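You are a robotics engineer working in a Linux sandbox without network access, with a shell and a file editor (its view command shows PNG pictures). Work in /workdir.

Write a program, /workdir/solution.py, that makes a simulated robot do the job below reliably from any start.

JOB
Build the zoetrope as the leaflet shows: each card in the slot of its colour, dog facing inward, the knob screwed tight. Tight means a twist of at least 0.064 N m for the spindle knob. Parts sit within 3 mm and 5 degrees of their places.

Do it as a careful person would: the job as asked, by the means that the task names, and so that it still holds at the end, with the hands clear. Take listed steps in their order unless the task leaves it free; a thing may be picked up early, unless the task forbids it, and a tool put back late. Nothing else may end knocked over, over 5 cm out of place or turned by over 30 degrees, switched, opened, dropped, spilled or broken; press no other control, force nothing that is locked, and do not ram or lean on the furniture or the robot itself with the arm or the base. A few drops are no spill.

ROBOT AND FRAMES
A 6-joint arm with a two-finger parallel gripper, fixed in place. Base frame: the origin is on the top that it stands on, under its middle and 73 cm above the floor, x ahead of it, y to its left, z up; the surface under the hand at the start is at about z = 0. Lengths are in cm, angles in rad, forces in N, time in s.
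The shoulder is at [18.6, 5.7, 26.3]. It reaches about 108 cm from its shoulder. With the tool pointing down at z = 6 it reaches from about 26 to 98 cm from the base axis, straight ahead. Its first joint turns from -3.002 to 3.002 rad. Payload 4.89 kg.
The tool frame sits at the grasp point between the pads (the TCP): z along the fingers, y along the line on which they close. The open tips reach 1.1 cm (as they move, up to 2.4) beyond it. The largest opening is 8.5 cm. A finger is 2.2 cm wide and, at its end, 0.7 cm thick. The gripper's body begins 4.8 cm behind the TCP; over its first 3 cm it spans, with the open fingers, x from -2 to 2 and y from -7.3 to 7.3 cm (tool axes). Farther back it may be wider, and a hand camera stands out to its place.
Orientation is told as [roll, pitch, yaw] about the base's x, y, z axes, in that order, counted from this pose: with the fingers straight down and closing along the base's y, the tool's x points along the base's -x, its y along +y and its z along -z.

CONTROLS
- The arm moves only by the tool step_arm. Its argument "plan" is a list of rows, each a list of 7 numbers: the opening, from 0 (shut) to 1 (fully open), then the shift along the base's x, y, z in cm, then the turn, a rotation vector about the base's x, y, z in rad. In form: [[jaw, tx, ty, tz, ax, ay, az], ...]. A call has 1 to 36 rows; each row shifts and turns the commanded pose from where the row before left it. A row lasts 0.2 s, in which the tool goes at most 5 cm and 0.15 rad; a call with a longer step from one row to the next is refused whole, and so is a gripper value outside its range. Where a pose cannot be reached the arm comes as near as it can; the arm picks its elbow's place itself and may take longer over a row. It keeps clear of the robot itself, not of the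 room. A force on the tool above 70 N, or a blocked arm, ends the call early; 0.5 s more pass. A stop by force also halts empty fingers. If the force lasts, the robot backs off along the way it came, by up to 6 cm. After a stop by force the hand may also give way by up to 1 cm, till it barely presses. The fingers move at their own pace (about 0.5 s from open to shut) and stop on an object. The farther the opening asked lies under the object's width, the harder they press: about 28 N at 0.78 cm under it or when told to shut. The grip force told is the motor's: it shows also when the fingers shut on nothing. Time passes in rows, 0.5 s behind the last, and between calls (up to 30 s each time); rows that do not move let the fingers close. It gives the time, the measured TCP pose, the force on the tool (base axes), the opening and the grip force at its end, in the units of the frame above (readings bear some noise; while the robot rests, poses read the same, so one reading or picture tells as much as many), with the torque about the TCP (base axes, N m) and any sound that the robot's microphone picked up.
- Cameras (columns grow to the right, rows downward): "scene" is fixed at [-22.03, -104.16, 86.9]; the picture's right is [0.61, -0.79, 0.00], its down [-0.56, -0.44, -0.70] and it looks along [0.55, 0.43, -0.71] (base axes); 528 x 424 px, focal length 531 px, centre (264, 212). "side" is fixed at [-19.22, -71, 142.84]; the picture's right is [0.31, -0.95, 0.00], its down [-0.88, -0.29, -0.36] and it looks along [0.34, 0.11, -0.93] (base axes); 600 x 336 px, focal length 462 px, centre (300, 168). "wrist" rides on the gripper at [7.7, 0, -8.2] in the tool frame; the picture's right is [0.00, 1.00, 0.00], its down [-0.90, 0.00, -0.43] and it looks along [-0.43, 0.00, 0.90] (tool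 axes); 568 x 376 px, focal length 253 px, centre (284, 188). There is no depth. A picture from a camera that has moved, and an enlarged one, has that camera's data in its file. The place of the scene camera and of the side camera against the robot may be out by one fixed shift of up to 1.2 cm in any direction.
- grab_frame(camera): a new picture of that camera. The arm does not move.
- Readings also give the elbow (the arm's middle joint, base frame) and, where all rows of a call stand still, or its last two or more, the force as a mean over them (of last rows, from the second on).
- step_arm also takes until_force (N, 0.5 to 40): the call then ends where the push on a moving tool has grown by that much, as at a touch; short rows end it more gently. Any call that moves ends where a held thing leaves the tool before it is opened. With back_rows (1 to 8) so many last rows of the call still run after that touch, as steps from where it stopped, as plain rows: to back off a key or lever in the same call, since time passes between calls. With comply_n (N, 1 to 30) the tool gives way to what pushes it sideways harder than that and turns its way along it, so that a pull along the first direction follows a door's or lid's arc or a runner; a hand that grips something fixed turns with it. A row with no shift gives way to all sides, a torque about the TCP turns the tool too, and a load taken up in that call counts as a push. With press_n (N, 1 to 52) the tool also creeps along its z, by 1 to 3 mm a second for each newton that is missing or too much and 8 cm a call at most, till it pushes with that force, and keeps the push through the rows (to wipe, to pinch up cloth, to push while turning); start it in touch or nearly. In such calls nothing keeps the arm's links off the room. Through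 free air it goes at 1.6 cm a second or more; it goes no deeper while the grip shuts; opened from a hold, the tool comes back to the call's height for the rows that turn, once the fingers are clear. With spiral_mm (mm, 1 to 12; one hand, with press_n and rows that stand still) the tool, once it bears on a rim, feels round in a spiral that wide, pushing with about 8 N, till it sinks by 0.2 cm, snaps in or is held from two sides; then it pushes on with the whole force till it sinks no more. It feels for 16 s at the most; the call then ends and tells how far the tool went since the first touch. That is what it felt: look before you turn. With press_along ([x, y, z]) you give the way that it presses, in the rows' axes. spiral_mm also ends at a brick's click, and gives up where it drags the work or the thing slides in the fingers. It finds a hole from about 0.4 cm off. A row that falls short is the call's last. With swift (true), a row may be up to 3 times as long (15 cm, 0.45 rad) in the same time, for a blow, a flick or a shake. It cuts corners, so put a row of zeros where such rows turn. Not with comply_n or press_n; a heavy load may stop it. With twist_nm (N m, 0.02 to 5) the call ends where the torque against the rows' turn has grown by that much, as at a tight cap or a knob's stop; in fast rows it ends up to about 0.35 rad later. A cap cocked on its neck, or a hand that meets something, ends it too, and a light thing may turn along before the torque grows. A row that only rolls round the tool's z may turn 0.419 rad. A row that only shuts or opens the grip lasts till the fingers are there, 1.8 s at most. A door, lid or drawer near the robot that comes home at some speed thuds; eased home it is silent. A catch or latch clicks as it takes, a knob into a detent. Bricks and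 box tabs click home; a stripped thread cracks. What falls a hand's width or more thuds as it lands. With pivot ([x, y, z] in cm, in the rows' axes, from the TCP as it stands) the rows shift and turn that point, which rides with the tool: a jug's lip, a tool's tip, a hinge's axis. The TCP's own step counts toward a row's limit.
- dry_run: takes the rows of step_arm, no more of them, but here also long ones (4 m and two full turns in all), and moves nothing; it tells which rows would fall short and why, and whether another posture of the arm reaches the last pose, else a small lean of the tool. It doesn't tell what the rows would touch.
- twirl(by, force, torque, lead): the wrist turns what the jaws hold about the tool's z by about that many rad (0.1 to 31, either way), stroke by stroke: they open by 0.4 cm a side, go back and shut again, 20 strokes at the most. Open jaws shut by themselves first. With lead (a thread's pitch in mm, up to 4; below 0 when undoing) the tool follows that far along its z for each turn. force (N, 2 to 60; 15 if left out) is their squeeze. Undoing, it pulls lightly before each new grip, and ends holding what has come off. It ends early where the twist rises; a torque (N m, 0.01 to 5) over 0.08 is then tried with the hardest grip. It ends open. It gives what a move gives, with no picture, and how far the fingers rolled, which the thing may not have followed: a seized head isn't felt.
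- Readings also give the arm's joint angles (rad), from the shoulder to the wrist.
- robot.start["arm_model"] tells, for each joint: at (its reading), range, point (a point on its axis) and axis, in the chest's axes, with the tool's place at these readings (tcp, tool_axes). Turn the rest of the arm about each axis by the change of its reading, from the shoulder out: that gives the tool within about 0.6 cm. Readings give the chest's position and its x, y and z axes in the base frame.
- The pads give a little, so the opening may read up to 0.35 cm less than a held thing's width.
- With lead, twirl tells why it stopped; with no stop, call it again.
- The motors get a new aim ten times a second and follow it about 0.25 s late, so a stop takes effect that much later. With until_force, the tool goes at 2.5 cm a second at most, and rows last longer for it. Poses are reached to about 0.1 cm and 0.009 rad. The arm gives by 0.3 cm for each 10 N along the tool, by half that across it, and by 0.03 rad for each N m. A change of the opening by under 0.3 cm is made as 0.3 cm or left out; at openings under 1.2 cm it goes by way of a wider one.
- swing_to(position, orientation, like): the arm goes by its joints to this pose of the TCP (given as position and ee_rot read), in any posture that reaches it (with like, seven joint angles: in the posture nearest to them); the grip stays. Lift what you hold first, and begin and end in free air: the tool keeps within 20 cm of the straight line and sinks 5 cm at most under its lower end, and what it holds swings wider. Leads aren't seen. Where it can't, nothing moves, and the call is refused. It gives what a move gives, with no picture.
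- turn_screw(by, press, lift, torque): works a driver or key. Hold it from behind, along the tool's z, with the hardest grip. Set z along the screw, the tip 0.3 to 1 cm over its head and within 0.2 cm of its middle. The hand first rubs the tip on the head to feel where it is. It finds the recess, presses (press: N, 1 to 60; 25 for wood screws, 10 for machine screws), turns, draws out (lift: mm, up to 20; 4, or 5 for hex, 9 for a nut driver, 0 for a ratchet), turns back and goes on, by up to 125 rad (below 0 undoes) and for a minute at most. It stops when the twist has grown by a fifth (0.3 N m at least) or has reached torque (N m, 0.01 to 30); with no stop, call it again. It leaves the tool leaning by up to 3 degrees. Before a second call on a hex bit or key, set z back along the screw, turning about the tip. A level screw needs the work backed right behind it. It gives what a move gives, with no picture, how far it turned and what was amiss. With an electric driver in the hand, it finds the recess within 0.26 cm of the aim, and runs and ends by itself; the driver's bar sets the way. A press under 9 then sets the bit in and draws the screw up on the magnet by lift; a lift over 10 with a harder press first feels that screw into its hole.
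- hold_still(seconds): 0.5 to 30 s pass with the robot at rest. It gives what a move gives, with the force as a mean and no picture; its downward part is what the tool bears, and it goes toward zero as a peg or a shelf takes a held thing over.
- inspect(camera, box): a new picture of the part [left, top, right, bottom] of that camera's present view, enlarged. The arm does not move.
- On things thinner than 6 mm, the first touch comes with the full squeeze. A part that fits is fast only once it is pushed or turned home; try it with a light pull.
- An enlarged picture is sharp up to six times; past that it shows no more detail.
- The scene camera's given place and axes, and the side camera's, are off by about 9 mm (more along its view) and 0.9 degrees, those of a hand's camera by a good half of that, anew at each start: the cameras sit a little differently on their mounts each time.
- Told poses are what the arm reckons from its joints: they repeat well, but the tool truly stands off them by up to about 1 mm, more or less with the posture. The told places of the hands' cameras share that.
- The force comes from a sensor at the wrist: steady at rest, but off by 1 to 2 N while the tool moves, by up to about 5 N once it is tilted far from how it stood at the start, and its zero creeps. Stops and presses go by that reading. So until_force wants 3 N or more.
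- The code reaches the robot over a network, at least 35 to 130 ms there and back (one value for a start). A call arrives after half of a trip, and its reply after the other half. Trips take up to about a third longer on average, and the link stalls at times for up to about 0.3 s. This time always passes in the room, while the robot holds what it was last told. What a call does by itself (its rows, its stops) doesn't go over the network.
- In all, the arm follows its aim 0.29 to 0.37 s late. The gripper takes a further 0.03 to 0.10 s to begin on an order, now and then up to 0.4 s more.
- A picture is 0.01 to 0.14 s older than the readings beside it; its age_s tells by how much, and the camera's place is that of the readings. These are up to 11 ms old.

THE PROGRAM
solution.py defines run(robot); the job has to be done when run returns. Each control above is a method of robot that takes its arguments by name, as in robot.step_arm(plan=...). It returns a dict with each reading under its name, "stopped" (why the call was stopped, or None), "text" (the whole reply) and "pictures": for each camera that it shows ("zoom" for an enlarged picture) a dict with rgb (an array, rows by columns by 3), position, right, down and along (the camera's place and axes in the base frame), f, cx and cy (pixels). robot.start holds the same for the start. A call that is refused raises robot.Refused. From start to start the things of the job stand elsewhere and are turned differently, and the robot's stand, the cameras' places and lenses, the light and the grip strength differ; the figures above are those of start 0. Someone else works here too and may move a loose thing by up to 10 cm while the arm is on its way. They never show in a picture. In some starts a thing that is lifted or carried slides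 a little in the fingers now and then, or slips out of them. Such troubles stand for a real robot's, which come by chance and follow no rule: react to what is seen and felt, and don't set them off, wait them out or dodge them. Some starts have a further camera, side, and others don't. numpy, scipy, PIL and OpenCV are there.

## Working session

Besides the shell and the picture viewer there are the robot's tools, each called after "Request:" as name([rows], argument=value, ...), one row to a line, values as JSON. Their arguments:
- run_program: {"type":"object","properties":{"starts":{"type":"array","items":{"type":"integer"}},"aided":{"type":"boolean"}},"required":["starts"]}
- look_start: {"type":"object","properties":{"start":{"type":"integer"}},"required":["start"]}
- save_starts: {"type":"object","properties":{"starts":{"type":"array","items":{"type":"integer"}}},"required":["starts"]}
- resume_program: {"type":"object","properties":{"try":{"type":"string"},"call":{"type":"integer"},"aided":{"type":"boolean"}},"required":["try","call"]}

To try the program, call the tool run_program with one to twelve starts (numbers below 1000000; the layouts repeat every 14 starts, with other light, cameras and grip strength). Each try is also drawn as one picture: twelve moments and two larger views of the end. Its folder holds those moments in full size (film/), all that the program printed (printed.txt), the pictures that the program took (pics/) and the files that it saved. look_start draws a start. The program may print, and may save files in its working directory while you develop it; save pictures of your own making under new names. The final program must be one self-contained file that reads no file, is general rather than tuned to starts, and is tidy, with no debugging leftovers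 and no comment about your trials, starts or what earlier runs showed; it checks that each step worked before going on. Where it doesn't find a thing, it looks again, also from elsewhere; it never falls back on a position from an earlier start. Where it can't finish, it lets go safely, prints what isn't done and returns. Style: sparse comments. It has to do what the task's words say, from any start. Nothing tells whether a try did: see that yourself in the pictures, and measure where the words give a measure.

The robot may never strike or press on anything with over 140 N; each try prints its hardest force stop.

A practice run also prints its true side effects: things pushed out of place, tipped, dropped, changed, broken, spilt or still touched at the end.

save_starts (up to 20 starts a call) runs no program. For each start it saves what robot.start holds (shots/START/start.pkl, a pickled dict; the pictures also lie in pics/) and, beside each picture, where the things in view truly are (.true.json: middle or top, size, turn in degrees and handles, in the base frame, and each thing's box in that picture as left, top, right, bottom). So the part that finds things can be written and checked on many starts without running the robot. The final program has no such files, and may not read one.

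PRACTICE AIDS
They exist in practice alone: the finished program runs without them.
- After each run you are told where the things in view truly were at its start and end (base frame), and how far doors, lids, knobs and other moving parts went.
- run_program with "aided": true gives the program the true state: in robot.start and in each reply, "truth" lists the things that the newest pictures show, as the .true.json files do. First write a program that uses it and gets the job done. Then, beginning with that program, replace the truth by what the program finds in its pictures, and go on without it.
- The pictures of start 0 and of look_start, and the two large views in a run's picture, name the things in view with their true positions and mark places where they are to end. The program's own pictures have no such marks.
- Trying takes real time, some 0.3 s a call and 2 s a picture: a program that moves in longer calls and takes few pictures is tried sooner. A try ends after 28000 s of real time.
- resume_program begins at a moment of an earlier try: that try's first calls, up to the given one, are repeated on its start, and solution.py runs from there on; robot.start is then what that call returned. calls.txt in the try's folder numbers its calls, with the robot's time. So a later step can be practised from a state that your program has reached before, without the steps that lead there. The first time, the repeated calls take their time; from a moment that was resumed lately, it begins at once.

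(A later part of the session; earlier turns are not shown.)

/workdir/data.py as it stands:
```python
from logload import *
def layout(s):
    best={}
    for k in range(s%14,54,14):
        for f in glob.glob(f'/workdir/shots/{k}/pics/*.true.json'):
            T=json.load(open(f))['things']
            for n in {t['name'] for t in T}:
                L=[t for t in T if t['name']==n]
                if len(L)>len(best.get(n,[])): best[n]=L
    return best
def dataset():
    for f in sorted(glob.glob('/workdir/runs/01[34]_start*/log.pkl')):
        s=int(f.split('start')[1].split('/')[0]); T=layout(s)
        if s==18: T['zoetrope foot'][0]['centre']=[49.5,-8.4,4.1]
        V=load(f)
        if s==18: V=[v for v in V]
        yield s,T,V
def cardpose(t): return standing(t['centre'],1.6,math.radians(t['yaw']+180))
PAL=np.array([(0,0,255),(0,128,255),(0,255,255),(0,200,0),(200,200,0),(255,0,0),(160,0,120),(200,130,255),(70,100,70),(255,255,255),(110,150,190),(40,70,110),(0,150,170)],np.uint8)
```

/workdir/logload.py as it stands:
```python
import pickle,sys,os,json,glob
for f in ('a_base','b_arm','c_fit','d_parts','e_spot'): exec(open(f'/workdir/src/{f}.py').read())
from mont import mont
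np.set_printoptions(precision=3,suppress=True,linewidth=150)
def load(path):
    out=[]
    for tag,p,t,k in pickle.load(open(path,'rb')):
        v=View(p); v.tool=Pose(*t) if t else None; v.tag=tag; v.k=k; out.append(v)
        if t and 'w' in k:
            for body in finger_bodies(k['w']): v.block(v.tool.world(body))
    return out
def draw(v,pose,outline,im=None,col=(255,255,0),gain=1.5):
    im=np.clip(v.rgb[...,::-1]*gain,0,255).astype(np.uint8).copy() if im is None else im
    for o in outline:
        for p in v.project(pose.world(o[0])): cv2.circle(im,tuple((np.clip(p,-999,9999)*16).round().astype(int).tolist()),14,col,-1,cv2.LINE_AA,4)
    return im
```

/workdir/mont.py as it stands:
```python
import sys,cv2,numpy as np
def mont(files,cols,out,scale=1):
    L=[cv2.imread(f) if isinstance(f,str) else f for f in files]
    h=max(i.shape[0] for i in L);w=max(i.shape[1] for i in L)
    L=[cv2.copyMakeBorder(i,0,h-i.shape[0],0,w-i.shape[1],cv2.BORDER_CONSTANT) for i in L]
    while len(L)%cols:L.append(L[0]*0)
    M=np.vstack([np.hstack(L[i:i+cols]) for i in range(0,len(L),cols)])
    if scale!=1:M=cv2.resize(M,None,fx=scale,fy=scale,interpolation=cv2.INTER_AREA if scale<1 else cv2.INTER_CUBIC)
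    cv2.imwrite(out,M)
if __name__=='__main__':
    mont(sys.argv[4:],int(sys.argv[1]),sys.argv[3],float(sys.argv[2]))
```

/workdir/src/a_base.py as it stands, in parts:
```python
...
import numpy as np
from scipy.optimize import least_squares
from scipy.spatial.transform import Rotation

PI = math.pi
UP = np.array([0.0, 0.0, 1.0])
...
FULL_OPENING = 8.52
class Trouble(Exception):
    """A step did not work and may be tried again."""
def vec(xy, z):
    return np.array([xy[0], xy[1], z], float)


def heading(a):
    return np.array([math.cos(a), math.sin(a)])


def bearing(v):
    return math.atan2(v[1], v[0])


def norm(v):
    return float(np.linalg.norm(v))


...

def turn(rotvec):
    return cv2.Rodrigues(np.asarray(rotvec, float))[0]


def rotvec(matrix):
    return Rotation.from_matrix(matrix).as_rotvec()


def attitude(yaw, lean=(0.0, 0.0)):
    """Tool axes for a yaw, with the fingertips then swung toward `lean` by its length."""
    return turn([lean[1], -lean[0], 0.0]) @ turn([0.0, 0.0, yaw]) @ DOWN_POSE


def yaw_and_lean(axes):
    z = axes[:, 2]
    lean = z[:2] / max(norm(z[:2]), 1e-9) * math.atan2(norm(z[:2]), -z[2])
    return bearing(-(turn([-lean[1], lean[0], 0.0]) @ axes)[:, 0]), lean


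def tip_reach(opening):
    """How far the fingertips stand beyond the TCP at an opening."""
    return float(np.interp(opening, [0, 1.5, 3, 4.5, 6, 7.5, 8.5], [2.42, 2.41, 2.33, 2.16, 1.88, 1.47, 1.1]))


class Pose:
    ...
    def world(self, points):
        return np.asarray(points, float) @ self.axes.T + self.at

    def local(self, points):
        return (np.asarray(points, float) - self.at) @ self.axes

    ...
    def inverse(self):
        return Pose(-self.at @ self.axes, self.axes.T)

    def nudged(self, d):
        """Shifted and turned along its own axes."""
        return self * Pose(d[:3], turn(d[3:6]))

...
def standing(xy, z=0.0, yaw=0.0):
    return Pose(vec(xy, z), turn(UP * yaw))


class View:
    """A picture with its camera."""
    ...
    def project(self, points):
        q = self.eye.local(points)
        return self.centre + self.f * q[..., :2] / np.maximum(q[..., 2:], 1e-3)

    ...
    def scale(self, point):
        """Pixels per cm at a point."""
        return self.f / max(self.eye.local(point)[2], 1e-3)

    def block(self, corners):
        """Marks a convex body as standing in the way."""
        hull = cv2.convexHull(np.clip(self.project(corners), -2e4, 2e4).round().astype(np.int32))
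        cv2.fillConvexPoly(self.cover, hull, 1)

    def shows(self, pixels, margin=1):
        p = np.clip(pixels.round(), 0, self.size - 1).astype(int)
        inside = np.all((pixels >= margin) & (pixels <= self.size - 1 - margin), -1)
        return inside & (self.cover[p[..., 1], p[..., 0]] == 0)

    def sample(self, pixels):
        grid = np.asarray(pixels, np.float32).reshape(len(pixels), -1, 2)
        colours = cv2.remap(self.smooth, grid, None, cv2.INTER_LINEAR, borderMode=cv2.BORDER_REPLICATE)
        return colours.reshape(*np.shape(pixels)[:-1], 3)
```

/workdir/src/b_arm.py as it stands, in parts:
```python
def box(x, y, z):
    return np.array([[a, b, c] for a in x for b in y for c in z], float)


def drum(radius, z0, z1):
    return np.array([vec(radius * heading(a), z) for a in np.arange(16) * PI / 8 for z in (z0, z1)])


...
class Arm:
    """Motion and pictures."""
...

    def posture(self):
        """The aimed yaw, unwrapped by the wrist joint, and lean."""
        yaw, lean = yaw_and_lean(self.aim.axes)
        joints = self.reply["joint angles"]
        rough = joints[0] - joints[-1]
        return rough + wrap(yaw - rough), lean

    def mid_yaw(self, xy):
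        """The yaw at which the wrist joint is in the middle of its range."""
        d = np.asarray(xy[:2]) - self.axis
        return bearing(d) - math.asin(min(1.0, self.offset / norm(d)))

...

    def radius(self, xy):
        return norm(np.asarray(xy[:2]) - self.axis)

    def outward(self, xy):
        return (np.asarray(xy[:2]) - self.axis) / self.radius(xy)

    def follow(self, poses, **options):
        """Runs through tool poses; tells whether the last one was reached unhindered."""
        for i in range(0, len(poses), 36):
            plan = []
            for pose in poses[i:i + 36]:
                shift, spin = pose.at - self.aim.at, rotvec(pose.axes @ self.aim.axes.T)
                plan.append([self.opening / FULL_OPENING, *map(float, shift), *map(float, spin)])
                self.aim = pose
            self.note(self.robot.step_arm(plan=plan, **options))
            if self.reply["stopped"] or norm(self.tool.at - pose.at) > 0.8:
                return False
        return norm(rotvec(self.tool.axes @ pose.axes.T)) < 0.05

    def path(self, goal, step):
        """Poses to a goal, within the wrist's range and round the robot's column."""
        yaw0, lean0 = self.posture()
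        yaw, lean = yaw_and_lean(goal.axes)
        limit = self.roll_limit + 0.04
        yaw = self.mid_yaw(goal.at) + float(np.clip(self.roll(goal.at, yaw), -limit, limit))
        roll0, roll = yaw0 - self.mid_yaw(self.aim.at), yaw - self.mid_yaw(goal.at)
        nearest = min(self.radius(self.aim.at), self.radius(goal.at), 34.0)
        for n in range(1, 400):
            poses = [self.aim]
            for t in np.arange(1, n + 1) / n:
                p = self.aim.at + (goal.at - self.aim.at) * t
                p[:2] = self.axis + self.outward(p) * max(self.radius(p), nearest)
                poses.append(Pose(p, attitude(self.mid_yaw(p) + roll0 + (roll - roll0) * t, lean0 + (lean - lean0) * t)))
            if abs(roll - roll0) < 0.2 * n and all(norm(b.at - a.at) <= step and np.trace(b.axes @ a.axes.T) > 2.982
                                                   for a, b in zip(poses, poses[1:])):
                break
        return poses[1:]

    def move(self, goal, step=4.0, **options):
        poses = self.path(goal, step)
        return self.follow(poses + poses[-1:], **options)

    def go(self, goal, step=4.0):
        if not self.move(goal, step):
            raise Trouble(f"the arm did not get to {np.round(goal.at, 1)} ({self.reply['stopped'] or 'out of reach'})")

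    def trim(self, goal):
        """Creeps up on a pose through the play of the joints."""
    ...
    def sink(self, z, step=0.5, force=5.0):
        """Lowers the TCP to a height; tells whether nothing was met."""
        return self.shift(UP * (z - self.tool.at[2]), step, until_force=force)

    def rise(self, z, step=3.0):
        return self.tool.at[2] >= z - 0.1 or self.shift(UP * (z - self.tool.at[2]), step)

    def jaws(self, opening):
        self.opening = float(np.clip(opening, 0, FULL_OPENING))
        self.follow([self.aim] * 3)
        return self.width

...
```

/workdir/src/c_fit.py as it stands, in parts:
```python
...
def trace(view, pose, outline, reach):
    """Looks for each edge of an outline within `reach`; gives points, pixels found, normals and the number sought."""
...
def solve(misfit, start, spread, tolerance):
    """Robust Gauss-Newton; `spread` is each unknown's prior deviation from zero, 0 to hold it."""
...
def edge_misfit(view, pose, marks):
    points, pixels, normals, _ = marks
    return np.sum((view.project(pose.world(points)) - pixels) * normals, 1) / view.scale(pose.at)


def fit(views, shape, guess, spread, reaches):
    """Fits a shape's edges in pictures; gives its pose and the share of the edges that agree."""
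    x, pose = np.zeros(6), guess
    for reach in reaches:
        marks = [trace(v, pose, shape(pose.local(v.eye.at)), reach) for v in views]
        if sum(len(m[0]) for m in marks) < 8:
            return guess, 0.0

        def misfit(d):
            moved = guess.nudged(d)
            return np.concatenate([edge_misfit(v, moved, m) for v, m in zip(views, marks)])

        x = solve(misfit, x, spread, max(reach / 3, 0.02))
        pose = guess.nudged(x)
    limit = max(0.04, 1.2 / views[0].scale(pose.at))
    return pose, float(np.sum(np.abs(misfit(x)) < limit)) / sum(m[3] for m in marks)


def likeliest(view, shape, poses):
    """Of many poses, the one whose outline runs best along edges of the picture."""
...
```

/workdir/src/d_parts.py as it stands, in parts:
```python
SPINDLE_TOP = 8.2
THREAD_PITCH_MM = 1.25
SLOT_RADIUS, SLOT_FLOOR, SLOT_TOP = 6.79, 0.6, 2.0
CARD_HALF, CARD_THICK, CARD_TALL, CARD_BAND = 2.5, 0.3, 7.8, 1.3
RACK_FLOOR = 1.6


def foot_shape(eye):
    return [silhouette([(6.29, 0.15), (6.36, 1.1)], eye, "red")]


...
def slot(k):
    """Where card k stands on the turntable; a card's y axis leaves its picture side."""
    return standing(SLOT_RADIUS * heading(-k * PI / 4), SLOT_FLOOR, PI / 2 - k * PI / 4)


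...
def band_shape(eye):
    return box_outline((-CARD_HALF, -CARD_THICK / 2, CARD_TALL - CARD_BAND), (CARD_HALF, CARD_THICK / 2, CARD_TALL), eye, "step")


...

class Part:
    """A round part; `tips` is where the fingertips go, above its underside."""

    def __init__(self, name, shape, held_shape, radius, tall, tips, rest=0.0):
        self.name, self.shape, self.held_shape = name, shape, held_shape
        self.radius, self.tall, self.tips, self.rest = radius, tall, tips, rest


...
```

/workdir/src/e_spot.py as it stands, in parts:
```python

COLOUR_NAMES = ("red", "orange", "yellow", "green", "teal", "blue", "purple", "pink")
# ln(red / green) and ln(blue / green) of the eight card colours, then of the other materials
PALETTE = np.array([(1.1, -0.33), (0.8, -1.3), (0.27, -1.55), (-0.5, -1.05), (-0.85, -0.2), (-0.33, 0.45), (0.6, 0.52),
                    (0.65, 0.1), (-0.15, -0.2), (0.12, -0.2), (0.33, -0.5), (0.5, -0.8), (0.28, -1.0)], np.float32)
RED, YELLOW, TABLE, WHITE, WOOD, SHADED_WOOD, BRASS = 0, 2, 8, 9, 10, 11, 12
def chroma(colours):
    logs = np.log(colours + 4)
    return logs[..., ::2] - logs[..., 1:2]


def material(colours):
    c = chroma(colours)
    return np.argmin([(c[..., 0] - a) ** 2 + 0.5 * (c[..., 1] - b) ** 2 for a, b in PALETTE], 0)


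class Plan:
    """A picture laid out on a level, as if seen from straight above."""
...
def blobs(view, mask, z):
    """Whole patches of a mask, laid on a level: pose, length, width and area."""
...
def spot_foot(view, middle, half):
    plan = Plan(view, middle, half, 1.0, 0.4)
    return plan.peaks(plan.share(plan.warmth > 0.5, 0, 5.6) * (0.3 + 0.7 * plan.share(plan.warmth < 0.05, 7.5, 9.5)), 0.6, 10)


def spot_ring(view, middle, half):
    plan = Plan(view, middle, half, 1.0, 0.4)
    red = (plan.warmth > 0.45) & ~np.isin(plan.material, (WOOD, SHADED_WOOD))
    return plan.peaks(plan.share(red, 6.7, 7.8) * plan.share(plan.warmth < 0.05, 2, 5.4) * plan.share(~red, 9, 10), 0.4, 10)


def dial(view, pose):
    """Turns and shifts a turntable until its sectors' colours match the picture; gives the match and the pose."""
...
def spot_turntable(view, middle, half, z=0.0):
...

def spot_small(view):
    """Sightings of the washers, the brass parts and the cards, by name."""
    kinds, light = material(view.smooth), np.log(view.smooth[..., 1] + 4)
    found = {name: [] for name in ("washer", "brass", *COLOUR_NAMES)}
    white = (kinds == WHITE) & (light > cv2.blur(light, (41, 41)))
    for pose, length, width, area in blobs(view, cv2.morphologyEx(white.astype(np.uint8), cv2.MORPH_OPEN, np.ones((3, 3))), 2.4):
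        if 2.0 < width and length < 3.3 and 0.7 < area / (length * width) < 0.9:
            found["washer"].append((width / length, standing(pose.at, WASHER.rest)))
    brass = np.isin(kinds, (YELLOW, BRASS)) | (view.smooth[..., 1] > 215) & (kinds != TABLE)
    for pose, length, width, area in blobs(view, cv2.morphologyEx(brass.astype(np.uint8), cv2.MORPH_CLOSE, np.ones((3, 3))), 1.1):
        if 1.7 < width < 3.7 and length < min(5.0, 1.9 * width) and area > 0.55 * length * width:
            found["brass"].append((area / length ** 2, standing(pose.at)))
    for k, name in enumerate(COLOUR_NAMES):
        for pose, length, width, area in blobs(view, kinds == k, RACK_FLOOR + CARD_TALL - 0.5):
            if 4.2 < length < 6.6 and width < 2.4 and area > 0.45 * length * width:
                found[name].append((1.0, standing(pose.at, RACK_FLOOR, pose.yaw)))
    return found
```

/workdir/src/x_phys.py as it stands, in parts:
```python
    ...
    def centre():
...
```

View /workdir/pics/m.png

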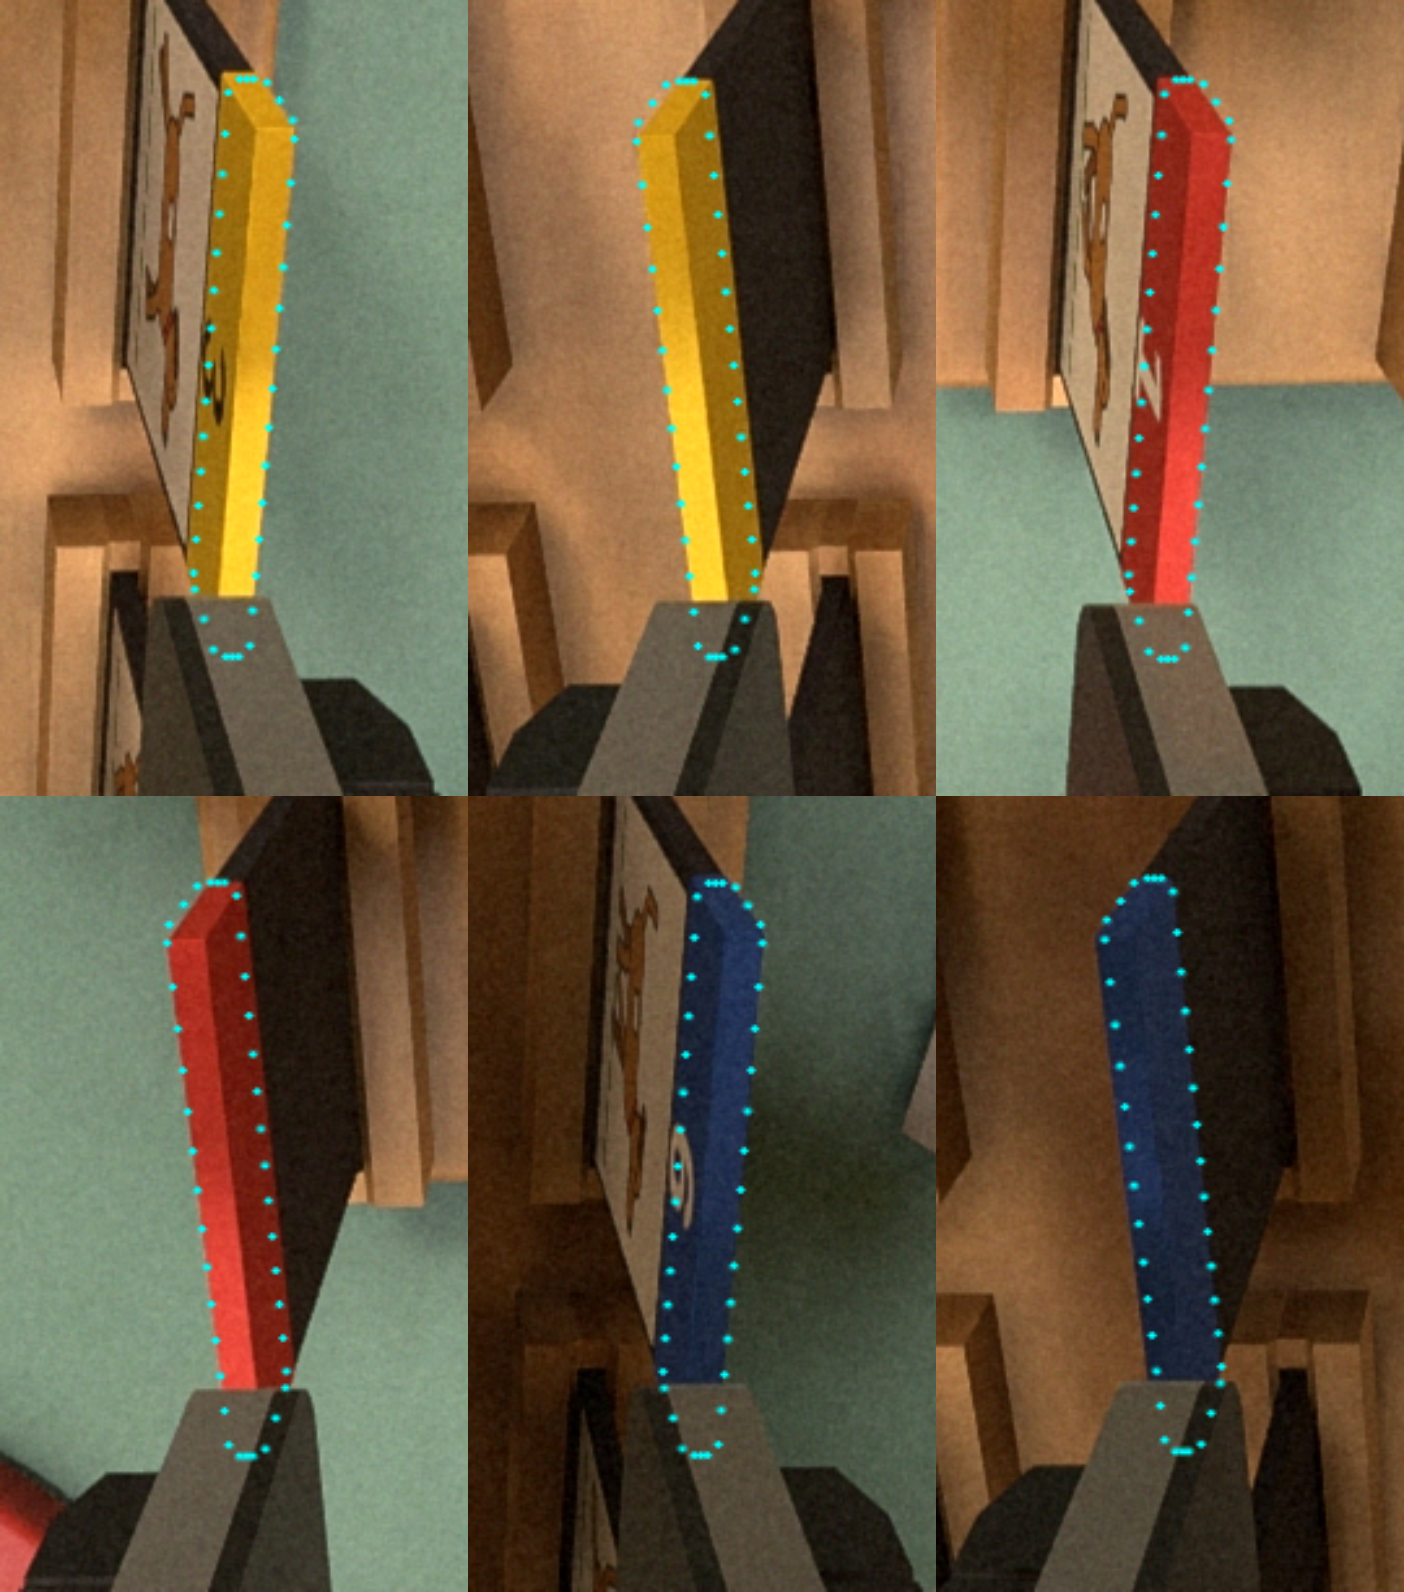

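```bash
cd /workdir && cat > t3.py <<'EOF'
from data import *
import logload
D=[(s,[v for v in V if v.tag=='card']) for s,T,V in dataset() if s not in(18,22)]
for band,thick,half in ((1.5,.3,2.5),(1.6,.3,2.5),(1.7,.3,2.5),(1.8,.3,2.5),(1.7,.32,2.5),(1.6,.32,2.5),(1.7,.28,2.5),(1.6,.34,2.5)):
    logload.CARD_BAND=band; logload.CARD_THICK=thick; logload.CARD_HALF=half; R=[]
    for s,C in D:
        for a,b in zip(C[::2],C[1::2]):
            tp=cardpose(a.k['card'])
            p,q=fit([a,b],band_shape,tp,[.3,.3,.2,.01,.01,.05],[.2,.1,.06])
            r=np.concatenate([edge_misfit(v,p,trace(v,p,band_shape(p.local(v.eye.at)),.08)) for v in (a,b)])
            R.append([q,np.median(abs(r))*10,*tp.local(p.at),*np.degrees(rotvec(tp.axes.T@p.axes))])
    print(band,thick,half,np.mean(R,0),np.std(R,0)[2:],np.min(R,0)[0])
EOF
python t3.py
```

```text
1.5 0.3 2.5 [ 0.713  0.109  0.    -0.116 -0.016 -0.756 -0.073  0.167] [0.048 0.076 0.055 0.447 0.126 0.422] 0.5441176470588235
1.6 0.3 2.5 [ 0.767  0.078 -0.005 -0.05  -0.006 -0.292 -0.092  0.1  ] [0.045 0.047 0.049 0.176 0.151 0.44 ] 0.6515151515151515
1.7 0.3 2.5 [ 0.91   0.056 -0.017  0.027  0.01   0.295 -0.009  0.097] [0.042 0.05  0.047 0.133 0.14  0.445] 0.8115942028985508
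1.8 0.3 2.5 [ 0.896  0.094 -0.057  0.028  0.046  0.29   0.211  0.077] [0.046 0.056 0.05  0.172 0.134 0.427] 0.8382352941176471
1.7 0.32 2.5 [ 0.916  0.083 -0.052  0.031 -0.002  0.316  0.157  0.057] [0.044 0.05  0.048 0.124 0.106 0.436] 0.8181818181818182
1.6 0.32 2.5 [ 0.911  0.06  -0.02   0.03  -0.038  0.312 -0.076  0.094] [0.046 0.046 0.048 0.108 0.114 0.459] 0.8333333333333334
1.7 0.28 2.5 [ 0.796  0.092 -0.001 -0.035  0.038 -0.173 -0.042  0.109] [0.045 0.058 0.049 0.239 0.175 0.382] 0.7121212121212122
1.6 0.34 2.5 [ 0.925  0.076 -0.053  0.038 -0.047  0.376  0.096  0.098] [0.044 0.047 0.049 0.116 0.11  0.441] 0.8166666666666667
```

```bash
cd /workdir && python - <<'EOF'
s=open('src/d_parts.py').read()
s=s.replace("2.5, 0.3, 7.8, 1.3","2.5, 0.3, 7.8, 1.68")
a=s.index('class Part')
s=s[:a]+'''def carried(shape, pose):
    """A shape in the axes in which `pose` places it."""
    return lambda eye: [(pose.world(points), along @ pose.axes.T, out @ pose.axes.T, kind)
                        for points, along, out, kind in shape(pose.local(eye))]


class Part:
    """`width` is what the jaws span, `tips` where the fingertips go above the underside."""

    def __init__(self, name, shape, held_shape, radius, tall, width, tips, rest=0.0):
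        self.name, self.shape, self.held_shape = name, shape, held_shape
        self.radius, self.tall, self.width, self.tips, self.rest = radius, tall, width, tips, rest

    def hull(self, margin=0.0):
        if self.shape is band_shape:
            return box(*[(-half - margin, half + margin) for half in (CARD_HALF, CARD_THICK / 2)], (-margin, CARD_TALL + margin))
        return drum(self.radius + margin, -margin, self.tall + margin)


COLOUR_NAMES = ("red", "orange", "yellow", "green", "teal", "blue", "purple", "pink")
COLLAR = Part("collar", collar_shape, near_collar_shape, 1.2, 1.8, 2.4, 0.3)
WASHER = Part("washer", washer_shape, washer_shape, 1.3, 0.3, 2.6, -0.25, 2.1)
TURNTABLE = Part("turntable", sector_shape, sector_shape, 7.95, 2.0, 2.8, 1.0)
KNOB = Part("knob", knob_shape, near_knob_shape, 1.5, 2.4, 2.95, 0.8)
RING = Part("ring", ring_shape, ring_shape, 8.1, 1.3, 1.85, 0.2)
CARDS = [Part(f"{colour} card", band_shape, held_card_shape, CARD_HALF, CARD_TALL, CARD_THICK, 5.8, 1.6) for colour in COLOUR_NAMES]
FOOT_TOP, COLLAR_TOP, TURNTABLE_SEAT, HUB_TOP, KNOB_SEAT, RING_SEAT = 2.0, 3.8, 4.1, 6.9, 7.2, 11.75
'''
s=s.replace("RACK_FLOOR = 1.6\n","")
open('src/d_parts.py','w').write(s)

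s=open('src/e_spot.py').read()
s=s.replace('COLOUR_NAMES = ("red", "orange", "yellow", "green", "teal", "blue", "purple", "pink")\n','')
a=s.index('def spot_small')
s=s[:a]+'''def spot_small(view):
    """Sightings of the washers, the brass parts and the cards."""
    kinds, light = material(view.smooth), np.log(view.smooth[..., 1] + 4)
    found, square = {part: [] for part in (WASHER, COLLAR, KNOB, *CARDS)}, np.ones((3, 3))
    white = (kinds == WHITE) & (light > cv2.blur(light, (41, 41)))
    for pose, length, width, area in blobs(view, cv2.morphologyEx(white.astype(np.uint8), cv2.MORPH_OPEN, square), 2.4):
        if 2.0 < width and length < 3.3 and 0.7 < area / (length * width) < 0.9:
            found[WASHER].append((width / length, standing(pose.at, WASHER.rest)))
    brass = np.isin(kinds, (YELLOW, BRASS)) | (view.smooth[..., 1] > 215) & (kinds != TABLE)
    for pose, length, width, area in blobs(view, cv2.morphologyEx(brass.astype(np.uint8), cv2.MORPH_CLOSE, square), 1.1):
        if 1.7 < width < 3.7 and length < min(5.0, 1.9 * width) and area > 0.55 * length * width:
            for part in (COLLAR, KNOB):
                found[part].append((area / length ** 2 * (1.0 if (width > 2.8) == (part is KNOB) else 0.3), standing(pose.at)))
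    for k, card in enumerate(CARDS):
        for pose, length, width, area in blobs(view, kinds == k, card.rest + CARD_TALL - 0.5):
            if 4.2 < length < 6.8 and width < 2.6 and area > 0.45 * length * width:
                found[card].append((1.0, standing(pose.at, card.rest, pose.yaw)))
    return found


def hand_points(opening):
    """Points, in tool axes, on the lowest faces of the fingers, the gripper and its camera."""
    def patch(x, y, z):
        return box(*[np.linspace(*side, 2 + int(abs(side[1] - side[0]) / 1.5)) for side in (x, y)], (z,))

    tip, gap = tip_reach(opening), opening / 2
    half = np.vstack([patch((-1.1, 1.1), (gap, gap + 0.8), tip), patch((-1.5, 1.5), (gap + 0.8, gap + 2.4), tip - 3.0),
                      patch((-2.0, 2.0), (0.0, 7.3), -4.8), patch((4.0, 10.3), (0.0, 2.4), -6.3)])
    return np.vstack([half, half * [1, -1, 1], drum(4.2, -9, -13), drum(4.8, -17, -21)])


class Bench:
    """What has been seen on the table."""

    HALF, CELL = 66.0, 0.6

    def __init__(self, middle):
        self.middle = np.array(middle[:2])
        self.sightings, self.false = [], []
        self.bare = self.cells = None

    def note(self, view):
        found = spot_small(view) if view.tool else {}
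        found[RING] = spot_ring(view, self.middle, self.HALF)
        found[TURNTABLE] = spot_turntable(view, self.middle, self.HALF)
        fresh = [(part, score, pose, view.scale(pose.at)) for part, seen in found.items() for score, pose in seen
                 if not any(part is other and norm(pose.at[:2] - xy) < reach for other, xy, reach in self.false)]
        self.sightings += fresh
        if view.tool:
            plan = Plan(view, self.middle, self.HALF, 0.0, self.CELL)
            bare = cv2.medianBlur((plan.material == TABLE).astype(np.uint8), 3) > 0
            steep = np.linalg.norm(plan.points[..., :2] - view.eye.at[:2], axis=-1) < 0.6 * view.eye.at[2]
            before = np.zeros_like(bare) if self.bare is None else self.bare
            self.bare, self.cells = np.where(plan.seen, bare | before & ~steep, before), plan.points[..., :2]
        return fresh

    def best(self, part):
        """Where a part most likely is; things near the foot are preferred to those of other kits."""
        seen = [sighting[1:] for sighting in self.sightings if sighting[0] is part and norm(sighting[2].at[:2] - self.middle) < self.HALF]
        groups = [[other for other in seen if norm(other[1].at - pose.at) < 3] for _, pose, _ in seen]
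        if not groups:
            return None
        group = max(groups, key=lambda g: min(sum(s[0] for s in g), 3) * math.exp(-norm(g[0][1].at[:2] - self.middle) / 25))
        return max(reversed(group), key=lambda s: min(s[2], 8))[1]

    def forget(self, part, pose, reach=3.5):
        self.sightings = [s for s in self.sightings if s[0] is not part or norm(s[2].at[:2] - pose.at[:2]) > reach]

    def rule_out(self, part, pose, reach=2.0):
        self.forget(part, pose, reach)
        self.false.append((part, pose.at[:2], reach))

    def openness(self, xy, radius):
        """The share of bare table round a point."""
        near = np.linalg.norm(self.cells - xy[:2], axis=-1) < radius
        return float(self.bare[near].mean()) if near.any() else 0.0

    def obstacles(self, xy, spare):
        """Top points of what stands round a place, save within `spare` of it. Wide things are taken to be tall."""
        distance = np.linalg.norm(self.cells - xy[:2], axis=-1)
        taken = ~self.bare & (distance > spare)
        height = np.clip(1.4 * self.CELL * cv2.distanceTransform(taken.astype(np.uint8), cv2.DIST_L2, 3), 2.8, 27)
        keep = taken & (distance < spare + 20)
        points = [np.column_stack([self.cells[keep], height[keep]])]
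        for pose in filter(None, map(self.best, CARDS)):
            points.append(pose.world(box(np.linspace(-CARD_HALF, CARD_HALF, 6), (0.0,), (CARD_TALL,))))
        return np.vstack(points)


def clearance(tool, hand, obstacles):
    """The least gap between the hand and the obstacles, up to 2 cm."""
    points = tool.world(hand)
    obstacles = obstacles[np.linalg.norm(obstacles[:, :2] - tool.at[:2], axis=1) < 20]
    apart = np.hypot(points[:, None, 0] - obstacles[:, 0], points[:, None, 1] - obstacles[:, 1])
    return float(np.maximum(apart, points[:, None, 2] - obstacles[:, 2]).min(initial=2.0))
'''
open('src/e_spot.py','w').write(s)

s=open('src/b_arm.py').read()
s=s.replace('''    def path(self, goal, step):
        """Poses to a goal, within the wrist's range and round the robot's column."""
        yaw0, lean0 = self.posture()
        yaw, lean = yaw_and_lean(goal.axes)
        limit = self.roll_limit + 0.04
        yaw = self.mid_yaw(goal.at) + float(np.clip(self.roll(goal.at, yaw), -limit, limit))
        roll0, roll = yaw0 - self.mid_yaw(self.aim.at), yaw - self.mid_yaw(goal.at)
        nearest = min(self.radius(self.aim.at), self.radius(goal.at), 34.0)
        for n in range(1, 400):
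            poses = [self.aim]
            for t in np.arange(1, n + 1) / n:
                p = self.aim.at + (goal.at - self.aim.at) * t
                p[:2] = self.axis + self.outward(p) * max(self.radius(p), nearest)
                poses.append(Pose(p, attitude(self.mid_yaw(p) + roll0 + (roll - roll0) * t, lean0 + (lean - lean0) * t)))
            if abs(roll - roll0) < 0.2 * n and all(norm(b.at - a.at) <= step and np.trace(b.axes @ a.axes.T) > 2.982
                                                   for a, b in zip(poses, poses[1:])):
                break
        return poses[1:]
''','''    def path(self, goal, step, start=None):
        """Poses to a goal, within the wrist's range and round the robot's column."""
        start = start or self.aim
        (yaw0, lean0), (yaw, lean) = yaw_and_lean(start.axes), yaw_and_lean(goal.axes)
        roll0, limit = self.roll(start.at, yaw0), self.roll_limit + 0.07
        roll = float(np.clip(self.roll(goal.at, yaw), -limit, limit))
        nearest = min(self.radius(start.at), self.radius(goal.at), 34.0)
        rows = max(1, int(abs(roll - roll0) / 0.16), int(norm(goal.at - start.at) / step))
        while True:
            poses = [start]
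            for t in np.arange(1, rows + 1) / rows:
                p = start.at + (goal.at - start.at) * t
                p[:2] = self.axis + self.outward(p) * max(self.radius(p), nearest)
                poses.append(Pose(p, attitude(self.mid_yaw(p) + roll0 + (roll - roll0) * t, lean0 + (lean - lean0) * t)))
            if all(norm(b.at - a.at) <= step and np.trace(b.axes @ a.axes.T) > 2.982 for a, b in zip(poses, poses[1:])):
                return poses[1:]
            rows += 1 + rows // 8

    def rows(self, poses):
        return [[self.opening / FULL_OPENING, *map(float, b.at - a.at), *map(float, rotvec(b.axes @ a.axes.T))]
                for a, b in zip([self.aim] + poses, poses)]

    def strain(self, xy):
        """The direction in which a place is hard to reach."""
        out = self.outward(xy)
        if self.radius(xy) > 76 or self.radius(xy) < 33:
            return out * np.sign(self.radius(xy) - 50)
        return heading(bearing(out) + math.copysign(PI / 2, out[1]))

    def can_reach(self, goals, spare=0.8):
        """Whether the arm gets to these poses in turn, with a little to spare."""
        if any(abs(self.roll(goal.at, yaw_and_lean(goal.axes)[0])) > self.roll_limit for goal in goals):
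            return False
        poses = [self.aim]
        for goal in goals:
            poses += self.path(Pose(goal.at + vec(self.strain(goal.at) * spare, 0), goal.axes), 4.0, poses[-1])[::-6][::-1]
        return "would fall short" not in self.robot.dry_run(plan=self.rows(poses[1:][-36:]))
''')
a=s.index('    def posture'); b=s.index('    def mid_yaw')
s=s[:a]+s[b:]
s=s.replace('''            plan = []
            for pose in poses[i:i + 36]:
                shift, spin = pose.at - self.aim.at, rotvec(pose.axes @ self.aim.axes.T)
                plan.append([self.opening / FULL_OPENING, *map(float, shift), *map(float, spin)])
                self.aim = pose
            self.note(self.robot.step_arm(plan=plan, **options))
''','''            plan = self.rows(poses[i:i + 36])
            self.aim = pose = poses[i + len(plan) - 1]
            self.note(self.robot.step_arm(plan=plan, **options))
''')
s=s.replace('''    def radius(self, xy):''','''    def pose(self, xy, z, roll=0.0):
        """The tool pointing down, with the wrist turned from the middle of its range."""
        return Pose(vec(xy, z), attitude(self.mid_yaw(xy) + float(np.clip(roll, 0.1 - self.roll_limit, self.roll_limit - 0.1))))

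    def radius(self, xy):''')
open('src/b_arm.py','w').write(s)
EOF
cat > src/f_build.py <<'EOF'


SURVEY_HEIGHT, LOOK_HEIGHT = 34.0, 22.0
ROLLS = np.linspace(-2.85, 2.85, 21)
LEANS = (0.0, 0.12, 0.24, 0.36, 0.45, 0.52)
FLAT = (1, 1, 0, 0, 0, 0)


def raised(pose, by):
    return Pose(pose.at + UP * by, pose.axes)


def swung(pose, xy, angle):
    """A pose turned about an upright axis."""
    return standing(xy, 0.0, angle) * Pose(pose.at - vec(xy, 0.0), pose.axes)


def grip_pose(part, point, yaw, lean=0.0):
    """The tool gripping a part whose underside is at `point`, leaning in the plane of the pads."""
    axes = attitude(yaw, heading(yaw) * lean)
    corner = 0.0 if part is WASHER else max(0.0, 1.1 * math.sin(abs(lean)) - (0.5 if part is KNOB else 0.0))
    return Pose(point + UP * (part.tips + corner) - axes[:, 2] * tip_reach(part.width), axes)


class Builder:
    def __init__(self, robot):
        self.robot, self.arm = robot, Arm(robot)
        self.bench = self.foot = self.wheel = None
        self.part = self.held = self.origin = None
        self.top = 9.7

    # Moving about

    def lowest(self, tool):
        """The height of the lowest point of the fingers and what they hold."""
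        points = box((-1.1, 1.1), (0.0,), (2.45,))
        if self.part:
            points = np.vstack([points, self.held.world(self.part.hull())])
        return float(tool.world(points)[:, 2].min())

    def clear(self, tool):
        """A pose, raised if need be to pass over everything."""
        return raised(tool, max(0.0, self.top + 1.3 - self.lowest(tool)))

    def travel(self, goal):
        arm, above = self.arm, self.clear(goal)
        arm.rise(self.clear(arm.tool).at[2])
        arm.go(above, 2.5 if self.part else 4.0)
        if above.at[2] > goal.at[2] + 0.05 and not arm.sink(goal.at[2], 0.5, 7.0):
            raise Trouble("the hand met something on its way down")

    def obstacles(self, xy, spare):
        points = self.bench.obstacles(xy, spare)
        return np.vstack([points, self.wheel.world(drum(7.9, 2.0, 2.0))]) if self.wheel else points

    def choose(self, options):
        """The cheapest of (cost, poses) that the arm can run through."""
        for _, poses in sorted(options, key=lambda option: option[0])[:40]:
            if self.arm.can_reach([way for pose in poses for way in (self.clear(pose), pose)]):
                return poses
        return None

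    # Finding things

    def find_foot(self):
        arm = self.arm
        views = [View(picture) for picture in self.robot.start["pictures"].values()]
        arm.rise(SURVEY_HEIGHT)
        for angle in (-0.7, 0.0, -1.2, 0.6, 1.2):
            seen = [sighting for view in views for sighting in spot_foot(view, arm.axis, 100)]
            for _, pose in sorted(seen, key=lambda a: -sum(score for score, b in seen if norm(a[1].at - b.at) < 6))[:3]:
                self.foot = pose
                if self.refind_foot(SURVEY_HEIGHT):
                    return
            views = []
            for roll in (-2.1, 0.0, 2.1):
                arm.move(arm.pose(arm.axis + 48 * heading(angle), SURVEY_HEIGHT + 4, roll))
                views.append(arm.look())
            views += self.fixed_views()
        raise Trouble("the foot is nowhere to be seen")

    def fixed_views(self):
        cameras = [name for name in self.robot.start["pictures"] if name != "wrist"]
        return [View(self.robot.grab_frame(camera=name)["pictures"][name]) for name in cameras]

    def refind_foot(self, z=LOOK_HEIGHT + 4):
        for roll in (0.0, 2.1, -2.1):
            view = self.overlook(self.foot.at, z, roll)
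            seen = spot_turntable(view, self.foot.at, 20, TURNTABLE_SEAT) if self.wheel else spot_foot(view, self.foot.at, 20)
            if seen:
                self.foot = standing(seen[0][1].at)
                self.wheel = self.wheel and seen[0][1]
                return True
        return False

    def calibrate(self):
        """Finds how the hand camera sits, from pictures of the foot taken from all round."""
        arm, foot, mount, views = self.arm, self.foot, self.arm.mount, []
        for roll, z in ((0, 26), (0, 12.5), (1.4, 12.5), (2.8, 26), (2.8, 12.5), (-1.4, 26), (-1.4, 12.5), (-2.8, 12.5)):
            arm.go(arm.pose(foot.at[:2] + 2 * heading(arm.mid_yaw(foot.at) + roll), z, roll))
            views.append(arm.look(foot.world(drum(8.2, 0, 1))))
            if not any(norm(pose.at - foot.at) < 3 for _, pose in spot_foot(views[-1], foot.at, 14)):
                raise Trouble("the foot has moved")

        def placed(x):
            for view in views:
                view.eye = view.tool * mount.nudged(x[:6])
            return Pose(foot.at + vec(x[6:8], 0), np.diag([1 + x[8], 1 + x[8], 1]))

        x = np.zeros(9)
        for reach in (1.5, 0.7, 0.3, 0.15, 0.1):
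            pose = placed(x)
            marks = [trace(view, pose, foot_shape(view.eye.at - pose.at), reach) for view in views]

            def misfits(d):
                moved = placed(d)
                return [edge_misfit(view, moved, m) for view, m in zip(views, marks)]

            x = solve(lambda d: np.concatenate(misfits(d)), x, [0.5] * 3 + [0.01] * 3 + [2, 2, 0.005], max(reach / 3, 0.02))
        if min(np.sum(np.abs(r) < 0.06) / max(m[3], 1) for r, m in zip(misfits(x), marks)) < 0.55:
            raise Trouble("the pictures of the foot do not agree")
        arm.mount, self.foot = mount.nudged(x[:6]), standing(placed(x).at)

    def prepare(self):
        if self.foot is None or not self.refind_foot():
            self.find_foot()
        self.calibrate()
        self.bench = Bench(self.foot.at)
        self.survey()

    def survey(self):
        for roll in (-2.35, -0.8, 0.8, 2.35):
            self.note(self.overlook(self.foot.at, SURVEY_HEIGHT, roll))
        for view in self.fixed_views():
            self.note(view)

    def note(self, view):
        """Records the loose parts that a picture shows."""
        for z in (1.0, 4.0, SPINDLE_TOP + 1.5):
            view.block(self.foot.world(drum(1.8, z, 0.0)))
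        if self.wheel:
            view.block(self.wheel.world(drum(8.0, 0.0, self.top - TURNTABLE_SEAT if self.top > 10 else 2.0)))
        return self.bench.note(view)

    def overlook(self, xy, z=LOOK_HEIGHT, roll=0.0):
        """A wide picture of a place, from above it or as near as the arm gets."""
        arm, xy = self.arm, np.array(xy[:2])
        home = arm.axis + 58 * heading(float(np.clip(bearing(xy - arm.axis), -1.2, 1.2)))
        pose = arm.pose(xy, z, roll)
        for back in np.arange(3.0, norm(home - xy) + 3, 3.0):
            if arm.can_reach([pose]):
                break
            at = xy + (home - xy) * back / norm(home - xy)
            pose = arm.pose(at, z, roll if back < 5 else arm.roll(at, bearing(xy - at) + roll / 5))
        if not self.part:
            arm.opening = FULL_OPENING
        self.travel(pose)
        return self.look()

    def look(self, points=None):
        view = self.arm.look(points)
        if self.part:
            view.block((self.arm.tool * self.held).world(self.part.hull(0.25)))
        return view

    def search(self, part):
        """Looks about until a part is sighted: by its fellows, round the foot, then farther out."""
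        fellows = list(filter(None, map(self.bench.best, CARDS))) if part in CARDS else []
        for pose in fellows:
            self.note(self.overlook(pose.world([0, 7 * np.sign(pose.local(self.foot.at)[1]), 0]), LOOK_HEIGHT + 4))
            if self.bench.best(part):
                return
        self.bench.false = []
        self.survey()
        for distance in (20, 36):
            for angle in np.arange(8) * PI / 4 + bearing(self.arm.outward(self.foot.at)):
                xy = self.foot.at[:2] + distance * heading(angle)
                if not self.bench.best(part) and self.bench.openness(xy, 9) > 0.45:
                    self.note(self.overlook(xy, 30.0, self.arm.roll(xy, angle)))
        if not self.bench.best(part):
            raise Trouble(f"the {part.name} is nowhere to be seen")

    def locate(self, part):
        """Where a loose part stands now, to within a few millimetres."""
        for _ in range(6):
            if not self.bench.best(part):
                self.search(part)
            guess = self.bench.best(part)
            for side in (1, -1):
                if part in CARDS:
                    view = self.overlook(guess.world([0, 7 * side * np.sign(guess.local(self.foot.at)[1]), 0]), LOOK_HEIGHT + 2)
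                else:
                    view = self.overlook(guess.at, LOOK_HEIGHT, 1.0 - side)
                self.bench.forget(part, guess)
                near = [s[2] for s in self.note(view) if s[0] is part and norm(s[2].at - guess.at) < 13]
                if near:
                    return min(near, key=lambda pose: norm(pose.at - guess.at))
        raise Trouble(f"the {part.name} is not where it seemed to be")

    def measure(self, part, rough):
        """The exact pose of a round part under the hand, or None if it is not there."""
        view = self.look(rough.world(part.hull(1.0)))
        if part is TURNTABLE:
            match, rough = dial(view, rough)
            rough = likeliest(view, part.shape, [rough.nudged([x, y, 0, 0, 0, a]) for x, y, a in grid((0.4, 0.1), (0.4, 0.1), (0.08, 0.02))])
            pose, quality = fit([view], part.shape, rough, (1, 1, 0.03, 0, 0, 0.1), (0.2, 0.1, 0.06))
            return pose if match > 0.7 and quality > 0.5 else None
        results = {}
        for kind in (COLLAR, KNOB) if part in (COLLAR, KNOB) else (part,):
            guess = likeliest(view, kind.shape, [rough.nudged([x, y, 0, 0, 0, 0]) for x, y in grid((0.8, 0.08), (0.8, 0.08))])
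            results[kind] = fit([view], kind.shape, guess, FLAT, (0.3, 0.15, 0.1))
        kind = max(results, key=lambda k: results[k][1])
        pose, quality = results[kind]
        if kind is not part and quality > 0.55:
            self.bench.rule_out(part, pose)
        return pose if kind is part and quality > 0.55 else None

    def measure_stand(self):
        """Measures the foot, or the turntable on it, under the hand; tells whether it is there."""
        if self.wheel:
            pose = self.measure(TURNTABLE, self.wheel)
        else:
            view = self.look(self.foot.world(drum(7.5, 0, 1)))
            pose, quality = fit([view], foot_shape, self.foot, FLAT, (0.8, 0.4, 0.2, 0.1))
            pose = pose if quality > 0.6 else None
        if pose:
            self.foot, self.wheel = standing(pose.at), self.wheel and pose
        return pose is not None

    def view_stand(self, pose_for):
        """Takes the hand to `pose_for()` and measures the stand from there, finding it anew if it has moved."""
        for _ in range(3):
            self.travel(pose_for())
            if self.measure_stand():
                return
            if not self.refind_foot():
                break
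        raise Trouble("the foot is not to be made out")

    # Taking and holding

    def leanings(self, point, yaws):
        """For each lean, the yaws and signed leans that help the arm to a point."""
        strain = self.arm.strain(point)
        for lean in LEANS:
            yield [(yaw, math.copysign(lean, heading(yaw) @ strain)) for yaw in yaws if not lean or abs(heading(yaw) @ strain) > 0.85]

    def plan_grip(self, part, pose):
        """The grip on a round part that is in reach and keeps the hand clearest."""
        arm, hand = self.arm, hand_points(part.width + 2.2)
        obstacles = self.obstacles(pose.at, part.radius + (2.7 if part is WASHER else 1.2))
        if part is RING:
            grips = [grip_pose(part, pose.at + vec(7.15 * heading(a), 0), a + side)
                     for a in np.arange(24) * PI / 12 for side in (PI / 2, -PI / 2)]
            return self.choose([(0.05 * abs(arm.roll(g.at, g.yaw + PI)) + 0.3 * max(0, 34 - arm.radius(g.at))
                                 - clearance(g, hand, obstacles), [g]) for g in grips])
        for choices in self.leanings(pose.at, arm.mid_yaw(pose.at) + ROLLS):
            options = []
            for yaw, lean in choices:
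                grip = grip_pose(part, pose.at, yaw, lean)
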